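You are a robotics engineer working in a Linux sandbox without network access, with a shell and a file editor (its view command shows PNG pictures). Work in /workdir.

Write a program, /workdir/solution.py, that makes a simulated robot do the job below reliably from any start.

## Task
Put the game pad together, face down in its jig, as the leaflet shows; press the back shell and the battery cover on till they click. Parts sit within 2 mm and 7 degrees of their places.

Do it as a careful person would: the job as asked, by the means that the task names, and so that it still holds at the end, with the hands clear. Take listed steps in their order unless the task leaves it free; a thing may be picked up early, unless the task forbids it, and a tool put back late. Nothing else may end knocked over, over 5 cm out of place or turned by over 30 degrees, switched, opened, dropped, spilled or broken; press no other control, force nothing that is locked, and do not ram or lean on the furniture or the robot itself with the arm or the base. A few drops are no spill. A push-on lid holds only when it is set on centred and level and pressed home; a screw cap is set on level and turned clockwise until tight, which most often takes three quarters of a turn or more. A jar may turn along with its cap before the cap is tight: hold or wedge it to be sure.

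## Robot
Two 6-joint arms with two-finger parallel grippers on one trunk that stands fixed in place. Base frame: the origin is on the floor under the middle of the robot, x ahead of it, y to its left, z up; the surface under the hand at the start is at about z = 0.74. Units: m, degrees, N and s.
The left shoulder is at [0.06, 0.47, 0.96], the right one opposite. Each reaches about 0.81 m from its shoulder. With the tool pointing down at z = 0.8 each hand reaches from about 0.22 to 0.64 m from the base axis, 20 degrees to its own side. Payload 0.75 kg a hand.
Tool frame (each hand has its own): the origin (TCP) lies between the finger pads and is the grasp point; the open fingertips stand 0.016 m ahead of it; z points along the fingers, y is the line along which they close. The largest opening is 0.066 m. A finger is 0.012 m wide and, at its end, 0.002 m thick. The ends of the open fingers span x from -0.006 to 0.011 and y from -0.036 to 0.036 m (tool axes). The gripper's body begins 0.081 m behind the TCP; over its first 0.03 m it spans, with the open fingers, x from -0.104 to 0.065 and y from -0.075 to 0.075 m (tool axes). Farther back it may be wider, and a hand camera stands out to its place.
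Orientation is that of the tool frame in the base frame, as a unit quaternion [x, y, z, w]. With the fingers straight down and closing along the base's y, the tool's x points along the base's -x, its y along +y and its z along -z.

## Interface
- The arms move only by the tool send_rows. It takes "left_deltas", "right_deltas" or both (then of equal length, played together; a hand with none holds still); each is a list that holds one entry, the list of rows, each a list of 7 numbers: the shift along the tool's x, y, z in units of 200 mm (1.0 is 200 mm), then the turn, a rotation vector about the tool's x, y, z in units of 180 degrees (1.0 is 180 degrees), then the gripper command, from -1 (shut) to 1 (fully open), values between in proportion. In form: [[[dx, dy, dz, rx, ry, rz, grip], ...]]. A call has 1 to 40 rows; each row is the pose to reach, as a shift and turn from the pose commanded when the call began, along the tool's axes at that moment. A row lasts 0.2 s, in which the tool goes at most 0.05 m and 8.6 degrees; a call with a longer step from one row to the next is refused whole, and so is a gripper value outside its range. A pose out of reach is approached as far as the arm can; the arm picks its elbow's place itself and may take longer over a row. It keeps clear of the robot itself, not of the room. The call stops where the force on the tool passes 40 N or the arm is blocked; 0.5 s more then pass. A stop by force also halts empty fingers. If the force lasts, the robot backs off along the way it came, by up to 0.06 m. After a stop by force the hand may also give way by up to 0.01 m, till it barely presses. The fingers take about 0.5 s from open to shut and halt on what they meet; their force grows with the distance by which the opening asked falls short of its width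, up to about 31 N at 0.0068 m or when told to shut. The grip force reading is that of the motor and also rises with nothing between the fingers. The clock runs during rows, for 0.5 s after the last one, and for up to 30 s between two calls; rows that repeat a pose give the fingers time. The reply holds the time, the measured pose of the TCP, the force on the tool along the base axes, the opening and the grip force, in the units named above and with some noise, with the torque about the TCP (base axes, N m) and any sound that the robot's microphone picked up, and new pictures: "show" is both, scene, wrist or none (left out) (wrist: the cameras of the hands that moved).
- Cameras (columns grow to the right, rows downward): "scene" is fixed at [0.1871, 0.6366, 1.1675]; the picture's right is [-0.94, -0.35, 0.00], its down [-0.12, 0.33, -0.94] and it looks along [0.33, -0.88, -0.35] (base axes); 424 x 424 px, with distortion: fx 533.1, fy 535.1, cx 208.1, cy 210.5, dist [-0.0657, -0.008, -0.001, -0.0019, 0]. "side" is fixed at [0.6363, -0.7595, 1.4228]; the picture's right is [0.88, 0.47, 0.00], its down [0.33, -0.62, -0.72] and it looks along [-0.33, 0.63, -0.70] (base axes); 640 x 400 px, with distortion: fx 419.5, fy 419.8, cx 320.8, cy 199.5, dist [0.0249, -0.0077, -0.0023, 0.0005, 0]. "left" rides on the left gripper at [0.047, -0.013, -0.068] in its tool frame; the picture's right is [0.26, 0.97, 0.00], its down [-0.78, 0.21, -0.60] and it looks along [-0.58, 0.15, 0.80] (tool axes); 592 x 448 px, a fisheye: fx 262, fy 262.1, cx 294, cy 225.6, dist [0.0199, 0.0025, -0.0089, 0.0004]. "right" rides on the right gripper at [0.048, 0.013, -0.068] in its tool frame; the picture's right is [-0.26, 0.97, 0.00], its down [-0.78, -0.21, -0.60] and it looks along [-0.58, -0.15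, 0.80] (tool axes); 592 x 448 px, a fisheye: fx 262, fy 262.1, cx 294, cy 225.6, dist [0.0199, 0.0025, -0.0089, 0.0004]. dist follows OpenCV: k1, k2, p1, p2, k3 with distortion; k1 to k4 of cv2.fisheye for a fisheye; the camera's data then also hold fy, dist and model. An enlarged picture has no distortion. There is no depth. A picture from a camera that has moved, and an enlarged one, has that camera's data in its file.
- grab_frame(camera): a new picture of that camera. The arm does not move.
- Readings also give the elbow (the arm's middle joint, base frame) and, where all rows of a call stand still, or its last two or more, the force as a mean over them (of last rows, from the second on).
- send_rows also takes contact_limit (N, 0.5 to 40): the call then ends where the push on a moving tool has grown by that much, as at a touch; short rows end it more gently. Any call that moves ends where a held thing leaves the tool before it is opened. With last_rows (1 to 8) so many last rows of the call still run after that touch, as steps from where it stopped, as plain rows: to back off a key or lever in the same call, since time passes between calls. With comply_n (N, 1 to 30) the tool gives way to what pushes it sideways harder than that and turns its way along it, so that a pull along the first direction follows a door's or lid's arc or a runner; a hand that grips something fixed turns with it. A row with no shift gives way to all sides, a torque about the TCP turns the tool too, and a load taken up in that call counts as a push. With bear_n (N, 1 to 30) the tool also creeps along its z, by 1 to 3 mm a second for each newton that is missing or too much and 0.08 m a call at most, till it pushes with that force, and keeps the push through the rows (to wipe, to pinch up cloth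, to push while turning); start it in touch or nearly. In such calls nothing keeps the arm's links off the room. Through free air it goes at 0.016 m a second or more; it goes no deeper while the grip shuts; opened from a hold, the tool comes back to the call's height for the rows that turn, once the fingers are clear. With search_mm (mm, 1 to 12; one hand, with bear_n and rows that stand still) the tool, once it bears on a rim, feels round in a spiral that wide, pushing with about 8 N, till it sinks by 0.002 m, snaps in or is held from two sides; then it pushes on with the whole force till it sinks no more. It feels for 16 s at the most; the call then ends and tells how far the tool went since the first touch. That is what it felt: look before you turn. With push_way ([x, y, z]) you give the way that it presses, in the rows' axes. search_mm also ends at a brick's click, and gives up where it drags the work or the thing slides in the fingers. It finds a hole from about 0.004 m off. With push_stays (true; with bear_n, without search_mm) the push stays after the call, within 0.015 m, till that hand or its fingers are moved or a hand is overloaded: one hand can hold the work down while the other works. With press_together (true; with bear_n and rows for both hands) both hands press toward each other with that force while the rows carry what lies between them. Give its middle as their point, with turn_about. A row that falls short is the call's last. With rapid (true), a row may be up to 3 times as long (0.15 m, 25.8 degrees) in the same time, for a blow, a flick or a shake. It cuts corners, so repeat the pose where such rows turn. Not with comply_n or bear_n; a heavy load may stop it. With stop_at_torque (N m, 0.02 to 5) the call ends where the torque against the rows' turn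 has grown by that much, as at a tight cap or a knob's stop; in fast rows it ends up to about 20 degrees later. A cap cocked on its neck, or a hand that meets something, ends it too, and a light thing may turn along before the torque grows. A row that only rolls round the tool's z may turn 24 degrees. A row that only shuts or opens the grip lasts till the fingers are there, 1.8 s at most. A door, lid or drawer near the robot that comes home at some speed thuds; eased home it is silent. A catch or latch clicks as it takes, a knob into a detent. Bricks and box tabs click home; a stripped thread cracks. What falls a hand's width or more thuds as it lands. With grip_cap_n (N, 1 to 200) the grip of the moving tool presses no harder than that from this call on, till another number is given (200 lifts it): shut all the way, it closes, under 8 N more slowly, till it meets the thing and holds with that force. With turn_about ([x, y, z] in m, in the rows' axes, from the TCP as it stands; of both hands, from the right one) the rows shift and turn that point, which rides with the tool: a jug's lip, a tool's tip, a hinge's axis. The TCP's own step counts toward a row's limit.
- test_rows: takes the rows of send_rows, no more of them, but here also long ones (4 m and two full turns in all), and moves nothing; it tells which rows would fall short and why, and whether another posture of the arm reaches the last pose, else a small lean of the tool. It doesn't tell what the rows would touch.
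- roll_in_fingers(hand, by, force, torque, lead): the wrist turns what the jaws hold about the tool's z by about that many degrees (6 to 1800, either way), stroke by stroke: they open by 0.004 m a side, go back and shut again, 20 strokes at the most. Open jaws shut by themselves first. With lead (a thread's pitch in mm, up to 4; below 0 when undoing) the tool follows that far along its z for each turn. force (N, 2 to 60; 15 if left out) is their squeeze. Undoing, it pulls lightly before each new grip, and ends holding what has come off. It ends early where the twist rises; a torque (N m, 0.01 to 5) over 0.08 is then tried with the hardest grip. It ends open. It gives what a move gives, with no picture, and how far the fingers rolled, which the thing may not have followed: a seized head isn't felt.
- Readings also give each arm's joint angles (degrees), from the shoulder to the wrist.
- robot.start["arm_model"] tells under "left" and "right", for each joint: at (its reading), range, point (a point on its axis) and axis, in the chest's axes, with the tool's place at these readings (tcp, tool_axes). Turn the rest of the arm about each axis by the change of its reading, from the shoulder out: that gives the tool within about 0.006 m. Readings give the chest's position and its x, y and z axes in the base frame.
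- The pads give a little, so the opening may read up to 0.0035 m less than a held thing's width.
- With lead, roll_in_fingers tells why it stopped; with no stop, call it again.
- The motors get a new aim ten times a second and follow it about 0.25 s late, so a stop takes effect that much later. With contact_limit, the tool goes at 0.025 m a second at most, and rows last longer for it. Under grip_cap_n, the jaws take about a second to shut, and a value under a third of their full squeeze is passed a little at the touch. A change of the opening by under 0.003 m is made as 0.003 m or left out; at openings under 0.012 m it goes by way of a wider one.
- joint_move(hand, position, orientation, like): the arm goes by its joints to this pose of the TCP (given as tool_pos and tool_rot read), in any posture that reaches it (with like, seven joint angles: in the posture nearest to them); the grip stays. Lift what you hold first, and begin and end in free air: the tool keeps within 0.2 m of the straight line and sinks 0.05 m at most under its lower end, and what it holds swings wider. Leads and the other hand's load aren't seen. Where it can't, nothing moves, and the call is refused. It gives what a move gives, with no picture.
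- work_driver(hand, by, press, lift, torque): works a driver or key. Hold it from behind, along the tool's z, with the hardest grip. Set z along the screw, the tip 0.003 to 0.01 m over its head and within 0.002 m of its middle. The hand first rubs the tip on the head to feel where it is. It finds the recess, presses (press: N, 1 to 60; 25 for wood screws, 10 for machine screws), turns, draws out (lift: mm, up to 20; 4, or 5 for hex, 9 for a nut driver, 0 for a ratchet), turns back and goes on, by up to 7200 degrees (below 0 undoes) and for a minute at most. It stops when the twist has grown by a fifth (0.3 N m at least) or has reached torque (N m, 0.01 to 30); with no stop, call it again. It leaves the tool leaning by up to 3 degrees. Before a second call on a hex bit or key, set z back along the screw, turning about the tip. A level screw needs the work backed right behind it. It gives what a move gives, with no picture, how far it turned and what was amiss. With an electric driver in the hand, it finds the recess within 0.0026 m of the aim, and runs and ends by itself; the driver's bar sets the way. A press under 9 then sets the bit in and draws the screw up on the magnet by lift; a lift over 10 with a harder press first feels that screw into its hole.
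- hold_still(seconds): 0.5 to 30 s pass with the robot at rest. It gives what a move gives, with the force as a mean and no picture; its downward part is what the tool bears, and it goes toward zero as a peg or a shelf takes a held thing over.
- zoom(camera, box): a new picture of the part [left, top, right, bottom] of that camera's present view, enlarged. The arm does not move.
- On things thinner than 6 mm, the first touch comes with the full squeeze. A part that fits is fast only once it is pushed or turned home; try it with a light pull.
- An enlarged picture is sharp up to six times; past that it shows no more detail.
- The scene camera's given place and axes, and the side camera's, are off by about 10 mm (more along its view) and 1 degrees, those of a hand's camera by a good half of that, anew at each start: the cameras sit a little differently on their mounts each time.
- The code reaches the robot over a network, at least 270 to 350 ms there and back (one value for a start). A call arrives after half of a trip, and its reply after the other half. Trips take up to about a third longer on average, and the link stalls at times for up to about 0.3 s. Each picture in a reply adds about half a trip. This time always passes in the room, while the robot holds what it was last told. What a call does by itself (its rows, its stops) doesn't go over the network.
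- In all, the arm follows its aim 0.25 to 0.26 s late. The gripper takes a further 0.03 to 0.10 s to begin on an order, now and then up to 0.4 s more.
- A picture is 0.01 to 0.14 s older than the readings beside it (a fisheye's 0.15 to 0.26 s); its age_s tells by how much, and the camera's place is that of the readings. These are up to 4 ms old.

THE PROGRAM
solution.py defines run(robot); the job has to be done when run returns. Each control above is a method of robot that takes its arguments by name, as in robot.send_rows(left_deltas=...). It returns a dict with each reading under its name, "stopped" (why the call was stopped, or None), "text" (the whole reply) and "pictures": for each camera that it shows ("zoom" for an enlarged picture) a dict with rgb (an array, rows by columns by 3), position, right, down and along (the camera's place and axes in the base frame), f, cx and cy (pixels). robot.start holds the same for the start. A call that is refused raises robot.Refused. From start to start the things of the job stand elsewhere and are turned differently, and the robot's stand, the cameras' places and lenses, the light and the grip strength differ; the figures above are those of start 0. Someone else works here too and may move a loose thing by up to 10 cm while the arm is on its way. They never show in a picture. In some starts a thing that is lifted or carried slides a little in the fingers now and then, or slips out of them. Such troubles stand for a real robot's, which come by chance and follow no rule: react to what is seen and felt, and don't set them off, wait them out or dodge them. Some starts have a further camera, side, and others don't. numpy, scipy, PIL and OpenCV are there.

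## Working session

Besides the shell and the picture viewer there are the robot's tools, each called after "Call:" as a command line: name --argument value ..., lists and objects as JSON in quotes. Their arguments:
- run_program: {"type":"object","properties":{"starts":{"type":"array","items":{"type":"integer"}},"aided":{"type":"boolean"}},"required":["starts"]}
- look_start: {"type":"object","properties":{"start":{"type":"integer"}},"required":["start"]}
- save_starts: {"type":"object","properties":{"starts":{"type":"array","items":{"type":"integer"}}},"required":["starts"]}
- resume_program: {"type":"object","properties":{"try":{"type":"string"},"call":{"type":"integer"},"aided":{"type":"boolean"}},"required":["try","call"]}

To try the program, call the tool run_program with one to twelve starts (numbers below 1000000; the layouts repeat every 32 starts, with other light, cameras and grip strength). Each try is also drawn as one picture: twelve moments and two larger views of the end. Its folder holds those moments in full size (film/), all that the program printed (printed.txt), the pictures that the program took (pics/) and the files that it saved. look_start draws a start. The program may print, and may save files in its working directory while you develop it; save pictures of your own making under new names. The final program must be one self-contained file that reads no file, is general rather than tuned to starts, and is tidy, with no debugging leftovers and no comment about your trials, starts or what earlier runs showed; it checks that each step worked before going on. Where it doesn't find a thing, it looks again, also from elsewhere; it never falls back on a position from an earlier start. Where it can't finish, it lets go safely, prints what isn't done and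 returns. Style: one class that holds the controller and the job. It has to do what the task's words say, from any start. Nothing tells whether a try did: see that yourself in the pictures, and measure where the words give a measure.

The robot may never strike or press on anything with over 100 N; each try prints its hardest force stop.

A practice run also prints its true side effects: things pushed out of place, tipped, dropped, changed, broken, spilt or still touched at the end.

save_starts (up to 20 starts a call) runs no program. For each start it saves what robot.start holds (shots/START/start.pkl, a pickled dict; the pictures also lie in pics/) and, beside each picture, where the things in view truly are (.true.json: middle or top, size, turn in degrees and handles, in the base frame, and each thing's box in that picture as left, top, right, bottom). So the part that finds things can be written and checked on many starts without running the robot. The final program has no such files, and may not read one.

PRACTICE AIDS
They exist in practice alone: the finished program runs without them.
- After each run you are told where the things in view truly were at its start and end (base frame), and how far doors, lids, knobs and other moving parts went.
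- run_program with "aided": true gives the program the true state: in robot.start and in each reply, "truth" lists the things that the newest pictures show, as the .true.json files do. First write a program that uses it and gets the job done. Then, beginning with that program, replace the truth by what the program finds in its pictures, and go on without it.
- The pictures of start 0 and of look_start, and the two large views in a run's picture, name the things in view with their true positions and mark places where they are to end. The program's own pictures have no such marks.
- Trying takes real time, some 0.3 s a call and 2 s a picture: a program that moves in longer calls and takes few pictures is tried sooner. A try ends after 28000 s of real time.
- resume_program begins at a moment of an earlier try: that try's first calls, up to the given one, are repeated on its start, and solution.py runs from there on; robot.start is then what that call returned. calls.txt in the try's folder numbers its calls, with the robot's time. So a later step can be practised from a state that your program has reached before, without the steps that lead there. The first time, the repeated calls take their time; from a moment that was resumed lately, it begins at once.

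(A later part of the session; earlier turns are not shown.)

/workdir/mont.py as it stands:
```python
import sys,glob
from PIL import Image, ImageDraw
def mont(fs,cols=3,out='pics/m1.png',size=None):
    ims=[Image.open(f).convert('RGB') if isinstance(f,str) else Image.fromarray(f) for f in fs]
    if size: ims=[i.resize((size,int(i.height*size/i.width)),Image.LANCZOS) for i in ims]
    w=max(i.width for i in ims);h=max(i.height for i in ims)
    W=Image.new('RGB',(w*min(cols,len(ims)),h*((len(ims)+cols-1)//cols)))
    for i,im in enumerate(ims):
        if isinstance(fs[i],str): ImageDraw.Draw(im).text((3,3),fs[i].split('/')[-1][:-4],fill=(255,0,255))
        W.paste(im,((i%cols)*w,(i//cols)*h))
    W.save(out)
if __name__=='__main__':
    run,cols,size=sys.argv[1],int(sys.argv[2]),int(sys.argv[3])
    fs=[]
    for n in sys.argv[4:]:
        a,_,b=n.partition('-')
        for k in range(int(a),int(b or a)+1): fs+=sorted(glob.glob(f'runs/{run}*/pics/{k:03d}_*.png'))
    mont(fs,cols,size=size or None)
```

Call:
run_program --starts '[22,23,24,25,26,27,28,29,30,31]'

```text
start 22: the program ran to its end; ended at 827 s after 342 calls; force stops 0; side effects: none; picture: runs/065_start22/film.png
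truly, at the start (base frame, m): orange pad button middle [0.384, -0.114, 0.746], turned 148.0 degrees; cream pad button middle [0.419, -0.18, 0.746], turned 81.0 degrees; cream pad button middle [0.591, -0.122, 0.746], turned -111.0 degrees; orange pad button middle [0.586, -0.05, 0.746], turned 37.0 degrees; direction key middle [0.442, 0.164, 0.746], turned -34.0 degrees; start key strip middle [0.41, -0.036, 0.745], turned -121.0 degrees; contact rubber middle [0.565, 0.231, 0.756], turned -90.0 degrees; contact rubber middle [0.565, 0.155, 0.756], turned -90.0 degrees; pad circuit board middle [0.626, 0.193, 0.758], turned -90.0 degrees; battery pack middle [0.427, 0.046, 0.744], turned -49.0 degrees; back shell middle [0.499, -0.21, 0.749], turned 72.0 degrees; battery cover middle [0.63, 0.046, 0.746], turned 135.0 degrees; polish bottle middle [0.35, -0.382, 0.776], turned -95.0 degrees; alcohol bottle middle [0.425, -0.382, 0.783], turned -80.0 degrees; front shell middle [0.525, 0.0, 0.759], turned -90.0 degrees; swab tube middle [0.505, -0.381, 0.783], turned -85.0 degrees
truly, at the end (base frame, m): orange pad button middle [0.525, -0.03, 0.753], turned 60.0 degrees; cream pad button middle [0.537, -0.042, 0.753], turned 46.0 degrees; cream pad button middle [0.525, -0.054, 0.753], turned -66.0 degrees; orange pad button middle [0.513, -0.042, 0.753], turned 68.0 degrees; direction key middle [0.525, 0.042, 0.753], turned -90.0 degrees; start key strip middle [0.519, 0.0, 0.753], turned -90.0 degrees; contact rubber middle [0.526, 0.042, 0.761], turned -180.0 degrees; contact rubber middle [0.526, -0.042, 0.761], turned -90.0 degrees; pad circuit board middle [0.525, 0.0, 0.766], turned -90.0 degrees; battery pack middle [0.525, 0.0, 0.778], turned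 -90.0 degrees; back shell middle [0.525, 0.0, 0.768], turned 90.0 degrees; battery cover middle [0.525, 0.0, 0.779], turned 90.0 degrees; polish bottle middle [0.35, -0.382, 0.776], turned -95.0 degrees; alcohol bottle middle [0.425, -0.382, 0.783], turned -80.0 degrees; swab tube middle [0.505, -0.381, 0.783], turned -85.0 degrees; yellow lead middle [0.422, 0.481, 0.743]
The game pad is assembled.

start 23: the program ran to its end; ended at 855 s after 344 calls; force stops 0; side effects: none; picture: runs/065_start23/film.png
truly, at the start (base frame, m): orange pad button middle [0.324, -0.15, 0.746], turned 3.0 degrees; cream pad button middle [0.498, -0.175, 0.746], turned 80.0 degrees; cream pad button middle [0.444, -0.251, 0.746], turned -143.0 degrees; orange pad button middle [0.361, -0.105, 0.746], turned -148.0 degrees; direction key middle [0.338, 0.063, 0.746], turned -65.0 degrees; start key strip middle [0.345, -0.221, 0.745], turned -122.0 degrees; contact rubber middle [0.474, 0.299, 0.756], turned -93.0 degrees; contact rubber middle [0.47, 0.223, 0.756], turned -93.0 degrees; pad circuit board middle [0.533, 0.257, 0.758], turned -93.0 degrees; battery pack middle [0.344, 0.234, 0.744], turned 89.0 degrees; back shell middle [0.558, -0.228, 0.749], turned -87.0 degrees; battery cover middle [0.363, 0.141, 0.746], turned 153.0 degrees; ribbed rest middle [0.503, 0.259, 0.747], turned -93.0 degrees; front shell middle [0.475, 0.0, 0.759], turned -90.0 degrees; yellow plug middle [0.484, 0.447, 0.746], turned -90.0 degrees; yellow lead middle [0.372, 0.481, 0.743]
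truly, at the end (base frame, m): orange pad button middle [0.463, -0.042, 0.753], turned -8.0 degrees; cream pad button middle [0.475, -0.054, 0.753], turned 126.0 degrees; cream pad button middle [0.487, -0.042, 0.753], turned -51.0 degrees; orange pad button middle [0.475, -0.03, 0.753], turned -148.0 degrees; direction key middle [0.475, 0.042, 0.753], turned -90.0 degrees; start key strip middle [0.469, 0.001, 0.753], turned -90.0 degrees; contact rubber middle [0.475, 0.043, 0.761], turned -180.0 degrees; contact rubber middle [0.475, -0.041, 0.761], turned -90.0 degrees; pad circuit board middle [0.475, 0.0, 0.766], turned -90.0 degrees; battery pack middle [0.475, 0.0, 0.778], turned -90.0 degrees; back shell middle [0.475, 0.0, 0.768], turned -90.0 degrees; battery cover middle [0.475, 0.0, 0.779], turned -90.0 degrees; polish bottle middle [0.3, -0.382, 0.776], turned -95.0 degrees; alcohol bottle middle [0.375, -0.382, 0.783], turned -80.0 degrees; swab tube middle [0.455, -0.381, 0.783], turned -85.0 degrees; yellow lead middle [0.372, 0.481, 0.743]
The game pad is assembled.

start 24: the program ran to its end; ended at 1284 s after 489 calls; force stops 0; side effects: none; picture: runs/065_start24/film.png
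truly, at the start (base frame, m): orange pad button middle [0.446, 0.067, 0.746], turned 153.0 degrees; cream pad button middle [0.516, -0.374, 0.746], turned -86.0 degrees; cream pad button middle [0.394, -0.144, 0.746], turned 11.0 degrees; orange pad button middle [0.434, -0.19, 0.746], turned 95.0 degrees; direction key middle [0.452, 0.12, 0.746], turned -94.0 degrees; start key strip middle [0.415, 0.179, 0.745], turned -144.0 degrees; contact rubber middle [0.537, 0.156, 0.756], turned -88.0 degrees; contact rubber middle [0.54, 0.08, 0.756], turned -88.0 degrees; pad circuit board middle [0.599, 0.12, 0.758], turned -88.0 degrees; battery pack middle [0.631, -0.194, 0.744], turned 174.0 degrees; back shell middle [0.498, -0.262, 0.749], turned -12.0 degrees; battery cover middle [0.625, -0.054, 0.746], turned 57.0 degrees; ribbed rest middle [0.569, 0.119, 0.747], turned -88.0 degrees; front shell middle [0.525, -0.1, 0.759], turned -90.0 degrees; yellow lead middle [0.422, 0.381, 0.743]; yellow plug middle [0.534, 0.347, 0.746], turned -90.0 degrees
truly, at the end (base frame, m): orange pad button middle [0.513, -0.142, 0.753], turned -173.0 degrees; cream pad button middle [0.525, -0.154, 0.753], turned 5.0 degrees; cream pad button middle [0.537, -0.142, 0.753], turned -79.0 degrees; orange pad button middle [0.525, -0.13, 0.753], turned 65.0 degrees; direction key middle [0.525, -0.058, 0.753], turned -90.0 degrees; start key strip middle [0.519, -0.1, 0.753], turned 90.0 degrees; contact rubber middle [0.525, -0.058, 0.761], turned -180.0 degrees; contact rubber middle [0.525, -0.142, 0.761], turned -90.0 degrees; pad circuit board middle [0.525, -0.1, 0.766], turned -90.0 degrees; battery pack middle [0.525, -0.1, 0.778], turned -90.0 degrees; back shell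 middle [0.525, -0.1, 0.768], turned -90.0 degrees; battery cover middle [0.525, -0.1, 0.779], turned 90.0 degrees; polish bottle middle [0.35, -0.482, 0.776], turned -95.0 degrees; yellow lead middle [0.422, 0.381, 0.743]; alcohol bottle middle [0.425, -0.482, 0.783], turned -80.0 degrees; swab tube middle [0.505, -0.481, 0.783], turned -85.0 degrees
The game pad is assembled.

start 25: the program ran to its end; ended at 835 s after 338 calls; force stops 0; side effects: none; picture: runs/065_start25/film.png
truly, at the start (base frame, m): orange pad button middle [0.334, 0.002, 0.746], turned 72.0 degrees; cream pad button middle [0.469, -0.277, 0.746], turned 52.0 degrees; cream pad button middle [0.331, -0.082, 0.746], turned -38.0 degrees; orange pad button middle [0.344, -0.261, 0.746], turned 111.0 degrees; direction key middle [0.406, -0.16, 0.746], turned -118.0 degrees; start key strip middle [0.302, 0.222, 0.745], turned 14.0 degrees; contact rubber middle [0.478, 0.298, 0.756], turned -101.0 degrees; contact rubber middle [0.463, 0.223, 0.756], turned -101.0 degrees; pad circuit board middle [0.53, 0.249, 0.758], turned -101.0 degrees; battery pack middle [0.287, -0.022, 0.744], turned 7.0 degrees; back shell middle [0.57, -0.207, 0.749], turned -91.0 degrees; battery cover middle [0.561, 0.035, 0.746], turned -115.0 degrees; polish bottle middle [0.3, -0.382, 0.776], turned -95.0 degrees; alcohol bottle middle [0.375, -0.382, 0.783], turned -80.0 degrees; front shell middle [0.475, 0.0, 0.759], turned -90.0 degrees; ribbed rest middle [0.501, 0.254, 0.747], turned -101.0 degrees
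truly, at the end (base frame, m): orange pad button middle [0.475, -0.03, 0.753], turned 28.0 degrees; cream pad button middle [0.475, -0.053, 0.753], turned 128.0 degrees; cream pad button middle [0.487, -0.042, 0.753], turned 24.0 degrees; orange pad button middle [0.463, -0.042, 0.753], turned -154.0 degrees; direction key middle [0.475, 0.042, 0.753], turned 180.0 degrees; start key strip middle [0.469, 0.0, 0.753], turned 90.0 degrees; contact rubber middle [0.475, 0.042, 0.761], turned -180.0 degrees; contact rubber middle [0.475, -0.042, 0.761], turned -90.0 degrees; pad circuit board middle [0.475, 0.001, 0.766], turned -90.0 degrees; battery pack middle [0.475, 0.0, 0.778], turned 89.0 degrees; back shell middle [0.475, 0.0, 0.768], turned -90.0 degrees; battery cover middle [0.475, 0.0, 0.779], turned -90.0 degrees; polish bottle middle [0.3, -0.382, 0.776], turned -95.0 degrees; alcohol bottle middle [0.375, -0.382, 0.783], turned -80.0 degrees; swab tube middle [0.455, -0.381, 0.783], turned -85.0 degrees; yellow lead middle [0.372, 0.481, 0.743]
The game pad is assembled.

start 26: the program ran to its end; ended at 945 s after 395 calls; force stops 0; side effects: none; picture: runs/065_start26/film.png
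truly, at the start (base frame, m): orange pad button middle [0.309, -0.071, 0.746], turned 41.0 degrees; cream pad button middle [0.282, -0.241, 0.746], turned 120.0 degrees; cream pad button middle [0.372, -0.19, 0.746], turned 123.0 degrees; orange pad button middle [0.375, -0.063, 0.746], turned 147.0 degrees; direction key middle [0.315, 0.185, 0.746], turned 15.0 degrees; start key strip middle [0.308, 0.015, 0.745], turned -93.0 degrees; contact rubber middle [0.518, 0.165, 0.756], turned -89.0 degrees; contact rubber middle [0.519, 0.089, 0.756], turned -89.0 degrees; pad circuit board middle [0.58, 0.128, 0.758], turned -89.0 degrees; battery pack middle [0.395, 0.006, 0.744], turned 122.0 degrees; back shell middle [0.426, -0.321, 0.749], turned 73.0 degrees; battery cover middle [0.375, -0.13, 0.746], turned -28.0 degrees; front shell middle [0.475, -0.1, 0.759], turned -90.0 degrees; ribbed rest middle [0.55, 0.127, 0.747], turned -89.0 degrees; yellow lead middle [0.372, 0.381, 0.743]; yellow plug middle [0.484, 0.347, 0.746], turned -90.0 degrees
truly, at the end (base frame, m): orange pad button middle [0.475, -0.13, 0.753], turned -2.0 degrees; cream pad button middle [0.487, -0.142, 0.753], turned -15.0 degrees; cream pad button middle [0.475, -0.154, 0.753], turned -176.0 degrees; orange pad button middle [0.463, -0.142, 0.753], turned 113.0 degrees; start key strip middle [0.469, -0.1, 0.753], turned -90.0 degrees; contact rubber middle [0.475, -0.142, 0.761], turned -90.0 degrees; contact rubber middle [0.475, -0.058, 0.761], turned 180.0 degrees; pad circuit board middle [0.475, -0.1, 0.766], turned -90.0 degrees; battery pack middle [0.475, -0.1, 0.778], turned 90.0 degrees; back shell middle [0.475, -0.1, 0.768], turned 90.0 degrees; battery cover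 middle [0.475, -0.1, 0.779], turned -90.0 degrees; yellow lead middle [0.372, 0.381, 0.743]; polish bottle middle [0.3, -0.482, 0.776], turned -95.0 degrees; alcohol bottle middle [0.375, -0.482, 0.783], turned -80.0 degrees; swab tube middle [0.455, -0.481, 0.783], turned -85.0 degrees; yellow plug middle [0.484, 0.347, 0.746], turned -90.0 degrees
The game pad is assembled.

start 27: the program ran to its end; ended at 2028 s after 713 calls; force stops 0; side effects: none; picture: runs/065_start27/film.png
truly, at the start (base frame, m): orange pad button middle [0.62, 0.107, 0.746], turned 65.0 degrees; cream pad button middle [0.446, 0.021, 0.746], turned -4.0 degrees; cream pad button middle [0.369, -0.144, 0.746], turned -55.0 degrees; orange pad button middle [0.605, -0.115, 0.746], turned 97.0 degrees; direction key middle [0.426, -0.063, 0.746], turned 175.0 degrees; start key strip middle [0.355, 0.126, 0.745], turned 67.0 degrees; contact rubber middle [0.464, 0.276, 0.756], turned -113.0 degrees; contact rubber middle [0.435, 0.205, 0.756], turned -113.0 degrees; pad circuit board middle [0.505, 0.217, 0.758], turned -113.0 degrees; battery pack middle [0.458, -0.157, 0.744], turned 41.0 degrees; back shell middle [0.577, -0.219, 0.749], turned -75.0 degrees; battery cover middle [0.622, -0.045, 0.746], turned 153.0 degrees; ribbed rest middle [0.478, 0.229, 0.747], turned -113.0 degrees; front shell middle [0.525, 0.0, 0.759], turned -90.0 degrees; polish bottle middle [0.35, -0.382, 0.776], turned -95.0 degrees; alcohol bottle middle [0.425, -0.382, 0.783], turned -80.0 degrees
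truly, at the end (base frame, m): orange pad button middle [0.513, -0.042, 0.754], turned 54.0 degrees; cream pad button middle [0.526, -0.054, 0.753], turned -1.0 degrees; cream pad button middle [0.537, -0.041, 0.754], turned -136.0 degrees; orange pad button middle [0.528, -0.027, 0.762], turned 109.0 degrees; direction key middle [0.525, 0.042, 0.757], turned 180.0 degrees; start key strip middle [0.519, 0.001, 0.756], turned 90.0 degrees; contact rubber middle [0.525, 0.042, 0.765], turned 0.0 degrees; contact rubber middle [0.525, -0.042, 0.767], turned -88.0 degrees; pad circuit board middle [0.505, 0.217, 0.758], turned -113.0 degrees; battery pack middle [0.458, -0.157, 0.744], turned 41.0 degrees; back shell middle [0.577, -0.219, 0.749], turned -75.0 degrees; battery cover middle [0.622, -0.045, 0.746], turned 153.0 degrees; polish bottle middle [0.35, -0.382, 0.776], turned -95.0 degrees; alcohol bottle middle [0.425, -0.382, 0.783], turned -80.0 degrees; swab tube middle [0.505, -0.381, 0.783], turned -85.0 degrees; yellow lead middle [0.422, 0.481, 0.743]
Stopped, as the rubber cannot be brought into its place. Not fitted: rubber, board, back shell, battery, cover

start 28: the program ran to its end; ended at 872 s after 362 calls; force stops 0; side effects: none; picture: runs/065_start28/film.png
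truly, at the start (base frame, m): orange pad button middle [0.573, 0.001, 0.746], turned 174.0 degrees; cream pad button middle [0.382, -0.018, 0.746], turned 170.0 degrees; cream pad button middle [0.417, -0.119, 0.746], turned -86.0 degrees; orange pad button middle [0.286, -0.152, 0.746], turned 115.0 degrees; direction key middle [0.335, 0.158, 0.746], turned 58.0 degrees; start key strip middle [0.39, 0.114, 0.745], turned -37.0 degrees; contact rubber middle [0.489, 0.246, 0.756], turned -90.0 degrees; contact rubber middle [0.489, 0.17, 0.756], turned -90.0 degrees; pad circuit board middle [0.55, 0.208, 0.758], turned -90.0 degrees; battery pack middle [0.33, -0.004, 0.744], turned -75.0 degrees; back shell middle [0.557, -0.19, 0.749], turned -90.0 degrees; battery cover middle [0.562, -0.071, 0.746], turned -179.0 degrees; front shell middle [0.475, 0.0, 0.759], turned -90.0 degrees; ribbed rest middle [0.52, 0.208, 0.747], turned -90.0 degrees; polish bottle middle [0.3, -0.382, 0.776], turned -95.0 degrees; alcohol bottle middle [0.375, -0.382, 0.783], turned -80.0 degrees
truly, at the end (base frame, m): orange pad button middle [0.463, -0.042, 0.753], turned -144.0 degrees; cream pad button middle [0.475, -0.054, 0.753], turned -178.0 degrees; cream pad button middle [0.487, -0.042, 0.753], turned -27.0 degrees; orange pad button middle [0.475, -0.03, 0.753], turned 11.0 degrees; direction key middle [0.475, 0.042, 0.753], turned 90.0 degrees; start key strip middle [0.469, 0.0, 0.753], turned 91.0 degrees; contact rubber middle [0.475, 0.042, 0.761], turned -180.0 degrees; contact rubber middle [0.475, -0.042, 0.761], turned -90.0 degrees; pad circuit board middle [0.474, 0.0, 0.766], turned -90.0 degrees; battery pack middle [0.475, 0.0, 0.778], turned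 -90.0 degrees; back shell middle [0.475, 0.0, 0.768], turned -90.0 degrees; battery cover middle [0.475, 0.0, 0.779], turned -90.0 degrees; polish bottle middle [0.3, -0.382, 0.776], turned -95.0 degrees; alcohol bottle middle [0.375, -0.382, 0.783], turned -80.0 degrees; swab tube middle [0.455, -0.381, 0.783], turned -85.0 degrees; yellow lead middle [0.372, 0.481, 0.743]
The game pad is assembled.

start 29: the program ran to its end; ended at 871 s after 354 calls; force stops 0; side effects: none; picture: runs/065_start29/film.png
truly, at the start (base frame, m): orange pad button middle [0.379, 0.024, 0.746], turned 147.0 degrees; cream pad button middle [0.544, -0.129, 0.746], turned 5.0 degrees; cream pad button middle [0.537, -0.182, 0.746], turned 18.0 degrees; orange pad button middle [0.547, 0.041, 0.746], turned 53.0 degrees; direction key middle [0.367, 0.367, 0.746], turned 128.0 degrees; start key strip middle [0.443, -0.133, 0.745], turned -105.0 degrees; contact rubber middle [0.496, 0.302, 0.756], turned -99.0 degrees; contact rubber middle [0.484, 0.227, 0.756], turned -99.0 degrees; pad circuit board middle [0.55, 0.255, 0.758], turned -99.0 degrees; battery pack middle [0.301, 0.216, 0.744], turned -40.0 degrees; back shell middle [0.332, -0.144, 0.749], turned 92.0 degrees; battery cover middle [0.576, 0.131, 0.746], turned -90.0 degrees; ribbed rest middle [0.52, 0.26, 0.747], turned -99.0 degrees; yellow plug middle [0.484, 0.497, 0.746], turned -90.0 degrees; yellow lead middle [0.372, 0.531, 0.743]; front shell middle [0.475, 0.05, 0.759], turned -90.0 degrees
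truly, at the end (base frame, m): orange pad button middle [0.475, 0.02, 0.753], turned 148.0 degrees; cream pad button middle [0.487, 0.008, 0.753], turned 34.0 degrees; cream pad button middle [0.475, -0.004, 0.753], turned 77.0 degrees; orange pad button middle [0.463, 0.008, 0.753], turned -2.0 degrees; direction key middle [0.475, 0.092, 0.753], turned 1.0 degrees; start key strip middle [0.469, 0.05, 0.753], turned 90.0 degrees; contact rubber middle [0.475, 0.092, 0.761], turned -180.0 degrees; contact rubber middle [0.475, 0.008, 0.761], turned -90.0 degrees; pad circuit board middle [0.474, 0.051, 0.766], turned -90.0 degrees; battery pack middle [0.475, 0.051, 0.778], turned 90.0 degrees; back shell middle [0.475, 0.05, 0.768], turned 90.0 degrees; battery cover middle [0.475, 0.05, 0.779], turned -90.0 degrees; polish bottle middle [0.3, -0.332, 0.776], turned -95.0 degrees; alcohol bottle middle [0.375, -0.332, 0.783], turned -80.0 degrees; swab tube middle [0.455, -0.331, 0.783], turned -85.0 degrees; contact spray can middle [0.535, -0.33, 0.792], turned -105.0 degrees
The game pad is assembled.

start 30: the program ran to its end; ended at 985 s after 424 calls; force stops 0; side effects: none; picture: runs/065_start30/film.png
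truly, at the start (base frame, m): orange pad button middle [0.539, -0.005, 0.746], turned -174.0 degrees; cream pad button middle [0.565, 0.089, 0.746], turned 163.0 degrees; cream pad button middle [0.413, -0.018, 0.746], turned 121.0 degrees; orange pad button middle [0.283, -0.191, 0.746], turned -140.0 degrees; direction key middle [0.358, 0.272, 0.746], turned -11.0 degrees; start key strip middle [0.366, 0.322, 0.745], turned -31.0 degrees; contact rubber middle [0.473, 0.315, 0.756], turned -88.0 degrees; contact rubber middle [0.475, 0.239, 0.756], turned -88.0 degrees; pad circuit board middle [0.535, 0.279, 0.758], turned -88.0 degrees; battery pack middle [0.448, -0.142, 0.744], turned 1.0 degrees; back shell middle [0.334, 0.106, 0.749], turned -2.0 degrees; battery cover middle [0.356, 0.022, 0.746], turned 30.0 degrees; alcohol bottle middle [0.375, -0.282, 0.783], turned -80.0 degrees; swab tube middle [0.455, -0.281, 0.783], turned -85.0 degrees; polish bottle middle [0.3, -0.282, 0.776], turned -95.0 degrees; contact spray can middle [0.535, -0.28, 0.792], turned -105.0 degrees
truly, at the end (base frame, m): orange pad button middle [0.463, 0.058, 0.757], turned 138.0 degrees; cream pad button middle [0.475, 0.046, 0.756], turned 108.0 degrees; cream pad button middle [0.487, 0.058, 0.755], turned 118.0 degrees; orange pad button middle [0.475, 0.07, 0.755], turned 154.0 degrees; direction key middle [0.475, 0.142, 0.755], turned -90.0 degrees; start key strip middle [0.469, 0.1, 0.756], turned -90.0 degrees; contact rubber middle [0.476, 0.142, 0.763], turned 180.0 degrees; contact rubber middle [0.475, 0.058, 0.764], turned -90.0 degrees; pad circuit board middle [0.476, 0.1, 0.769], turned -90.0 degrees; battery pack middle [0.477, 0.1, 0.78],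 turned 90.0 degrees; back shell middle [0.476, 0.1, 0.771], turned -90.0 degrees; battery cover middle [0.477, 0.1, 0.781], turned 90.0 degrees; polish bottle middle [0.3, -0.282, 0.776], turned -95.0 degrees; alcohol bottle middle [0.375, -0.282, 0.783], turned -80.0 degrees; swab tube middle [0.455, -0.281, 0.783], turned -85.0 degrees; contact spray can middle [0.535, -0.28, 0.792], turned -105.0 degrees
The game pad is assembled.

start 31: the program ran to its end; ended at 866 s after 345 calls; force stops 0; side effects: none; picture: runs/065_start31/film.png
truly, at the start (base frame, m): orange pad button middle [0.37, -0.203, 0.746], turned -129.0 degrees; cream pad button middle [0.403, -0.135, 0.746], turned 148.0 degrees; cream pad button middle [0.359, 0.053, 0.746], turned -169.0 degrees; orange pad button middle [0.353, -0.159, 0.746], turned 138.0 degrees; direction key middle [0.404, 0.047, 0.746], turned -93.0 degrees; start key strip middle [0.563, -0.002, 0.745], turned -173.0 degrees; contact rubber middle [0.461, 0.221, 0.756], turned -95.0 degrees; contact rubber middle [0.454, 0.145, 0.756], turned -95.0 degrees; pad circuit board middle [0.518, 0.178, 0.758], turned -95.0 degrees; battery pack middle [0.451, -0.268, 0.744], turned -57.0 degrees; back shell middle [0.56, -0.154, 0.749], turned -96.0 degrees; battery cover middle [0.336, -0.025, 0.746], turned -26.0 degrees; front shell middle [0.475, 0.0, 0.759], turned -90.0 degrees; ribbed rest middle [0.489, 0.18, 0.747], turned -95.0 degrees; polish bottle middle [0.3, -0.382, 0.776], turned -95.0 degrees; alcohol bottle middle [0.375, -0.382, 0.783], turned -80.0 degrees
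truly, at the end (base frame, m): orange pad button middle [0.475, -0.03, 0.753], turned -98.0 degrees; cream pad button middle [0.487, -0.042, 0.753], turned -136.0 degrees; cream pad button middle [0.475, -0.054, 0.753], turned -152.0 degrees; orange pad button middle [0.463, -0.042, 0.753], turned 121.0 degrees; direction key middle [0.475, 0.042, 0.753], turned -90.0 degrees; start key strip middle [0.469, 0.0, 0.753], turned -90.0 degrees; contact rubber middle [0.475, -0.042, 0.761], turned -90.0 degrees; contact rubber middle [0.475, 0.042, 0.761], turned -180.0 degrees; pad circuit board middle [0.475, 0.0, 0.766], turned -90.0 degrees; battery pack middle [0.475, 0.0, 0.778], turned 90.0 degrees; back shell middle [0.475, 0.0, 0.768], turned -90.0 degrees; battery cover middle [0.475, 0.0, 0.779], turned -90.0 degrees; polish bottle middle [0.3, -0.382, 0.776], turned -95.0 degrees; alcohol bottle middle [0.375, -0.382, 0.783], turned -80.0 degrees; swab tube middle [0.455, -0.381, 0.783], turned -85.0 degrees; yellow lead middle [0.372, 0.481, 0.743]
The game pad is assembled.
```

```bash
cd /workdir && cat fin.py; head -5 runs/065_start30/calls.txt; ls runs/065_start30 runs/065_start30/film; ls runs/065_start30/pics | wc -l; tail -5 runs/065_start30/calls.txt | cut -c1-200
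```

```text
import glob,json,re,sys,os
from mont import mont
def pics(run):
    calls=[l.split() for l in open(f'runs/{run}/calls.txt')]
    calls=[(int(c[0]),float(c[1])) for c in calls if c[3] in('zoom','grab_frame')]
    fs=sorted(f for f in glob.glob(f'runs/{run}/pics/*.png') if not os.path.basename(f).startswith('000'))
    return [(n,t,f) for (n,t),f in zip(calls,fs)]
if __name__=='__main__':
    run,a,b=sys.argv[1],int(sys.argv[2]),int(sys.argv[3])
    P=[p for p in pics(run) if a<=p[0]<=b and (len(sys.argv)>5 or 'zoom' in p[2])]
    print(' '.join(f'{os.path.basename(f)[:3]}=c{n}' for n,t,f in P))
    cols=int(sys.argv[4]) if len(sys.argv)>4 else 7
    mont([p[2] for p in P],cols,size=1500//cols)
1 0.9 s joint_move
2 4.4 s send_rows
3 5.4 s joint_move
4 9.0 s send_rows
5 13.2 s send_rows
runs/065_start30:
calls.txt
film
film.png
pics
printed.txt
solution.py

runs/065_start30/film:
00_0s.png
01_43s.png
02_68s.png
03_111s.png
04_173s.png
05_223s.png
06_321s.png
07_405s.png
08_569s.png
09_783s.png
10_872s.png
11_985s.png
252
420 974.9 s send_rows
421 976.5 s send_rows
422 976.8 s zoom
423 982.5 s send_rows
424 984.5 s send_rows
```

View /workdir/runs/065_start30/film.png

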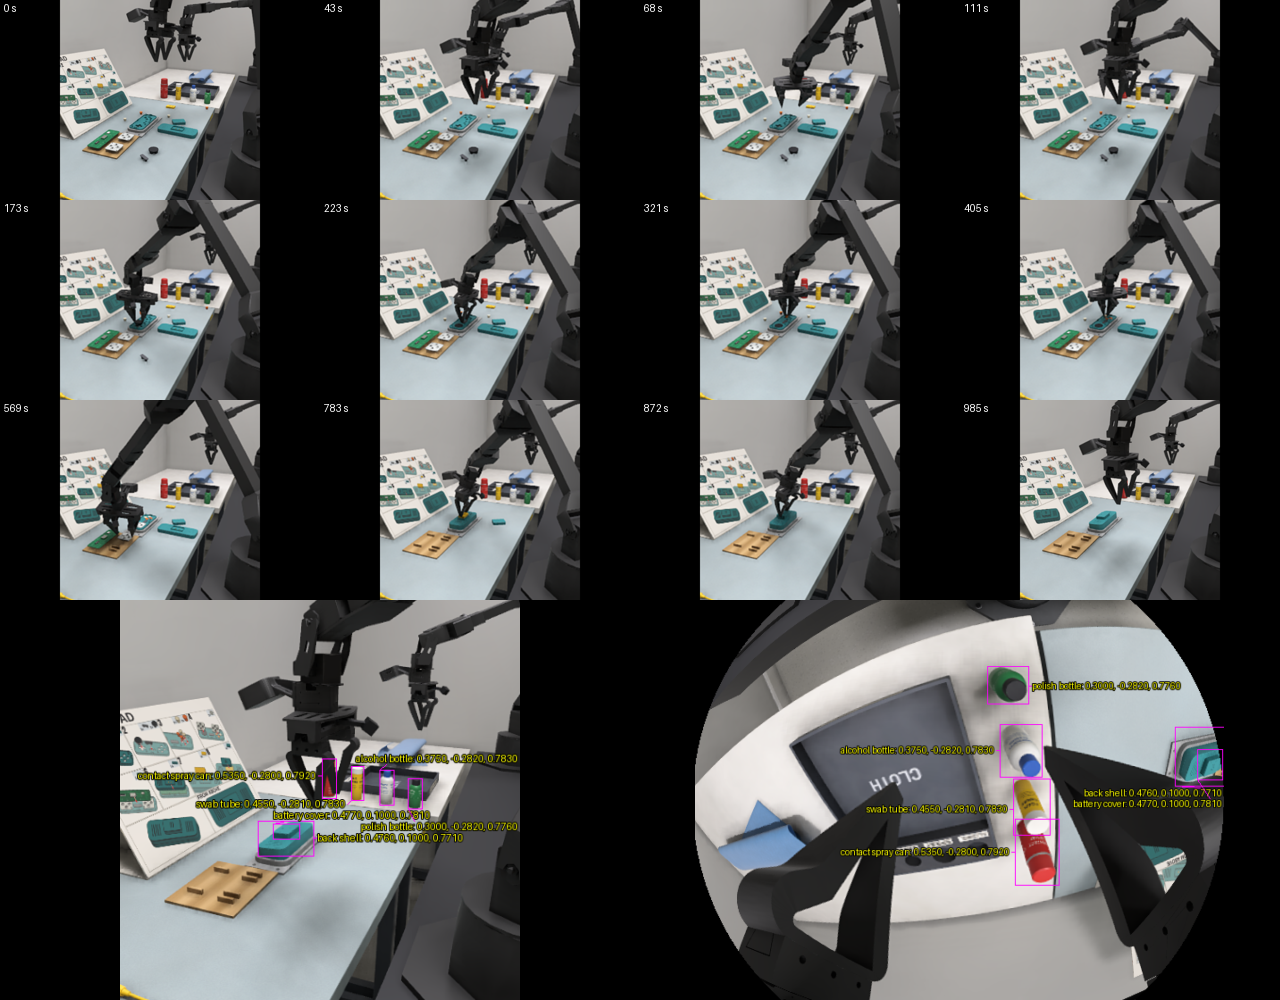

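```bash
cd /workdir && ls && wc -l core.py && cat fin.py && ls runs | tail -30
```

```text
__pycache__
ab.py
btn.pkl
bundle.py
ck.py
cmpv.py
col.py
core.py
dev.py
e1.py
e2.py
e3.py
e4.py
e5.py
e6.py
e7.py
e8.py
ed.py
fin.py
flat.py
fm.py
fs.pkl
lb.sh
lc.sh
leaf.py
lean.py
lg.sh
lib0.py
lost.pkl
mix.py
mont.py
old
pics
plain.py
prof.pkl
reach.py
reg.py
runs
sab.py
search.pkl
shots
show.py
sm.sh
smoke.py
solution.py
st1.py
start0
str.py
t1.py
t10.py
t11.py
t11b.py
t12.py
t13.py
t14.py
t15.py
t16.py
t17.py
t18.py
t19.py
t2.py
t20.py
t21.py
t22.py
t23.py
t24.py
t25.py
t26.py
t27.py
t28.py
t29.py
t3.py
t30.py
t31.py
t32.py
t33.py
t34.py
t35.py
t36.py
t37.py
t38.py
t39.py
t4.py
t40.py
t41.py
t42.py
t43.py
t44.py
t45.py
t46.py
t47.py
t48.py
t49.py
t5.py
t50.py
t51.py
t52.py
t53.py
t54.py
t55.py
t56.py
t57.py
t58.py
t59.py
t6.py
t60.py
t61.py
t62.py
t63.py
t64.py
t65.py
t66.py
t7.py
t8.py
t9.py
toppled.pkl
tru.py
two.py
1677 core.py
import glob,json,re,sys,os
from mont import mont
def pics(run):
    calls=[l.split() for l in open(f'runs/{run}/calls.txt')]
    calls=[(int(c[0]),float(c[1])) for c in calls if c[3] in('zoom','grab_frame')]
    fs=sorted(f for f in glob.glob(f'runs/{run}/pics/*.png') if not os.path.basename(f).startswith('000'))
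    return [(n,t,f) for (n,t),f in zip(calls,fs)]
if __name__=='__main__':
    run,a,b=sys.argv[1],int(sys.argv[2]),int(sys.argv[3])
    P=[p for p in pics(run) if a<=p[0]<=b and (len(sys.argv)>5 or 'zoom' in p[2])]
    print(' '.join(f'{os.path.basename(f)[:3]}=c{n}' for n,t,f in P))
    cols=int(sys.argv[4]) if len(sys.argv)>4 else 7
    mont([p[2] for p in P],cols,size=1500//cols)
063_start431
063_start434
063_start449
063_start451
063_start454
063_start457
063_start462
063_start467
064_start431
064_start451
064_start480
064_start482
064_start484
064_start485
064_start487
064_start488
064_start491
064_start493
064_start496
064_start500
065_start22
065_start23
065_start24
065_start25
065_start26
065_start27
065_start28
065_start29
065_start30
065_start31
```

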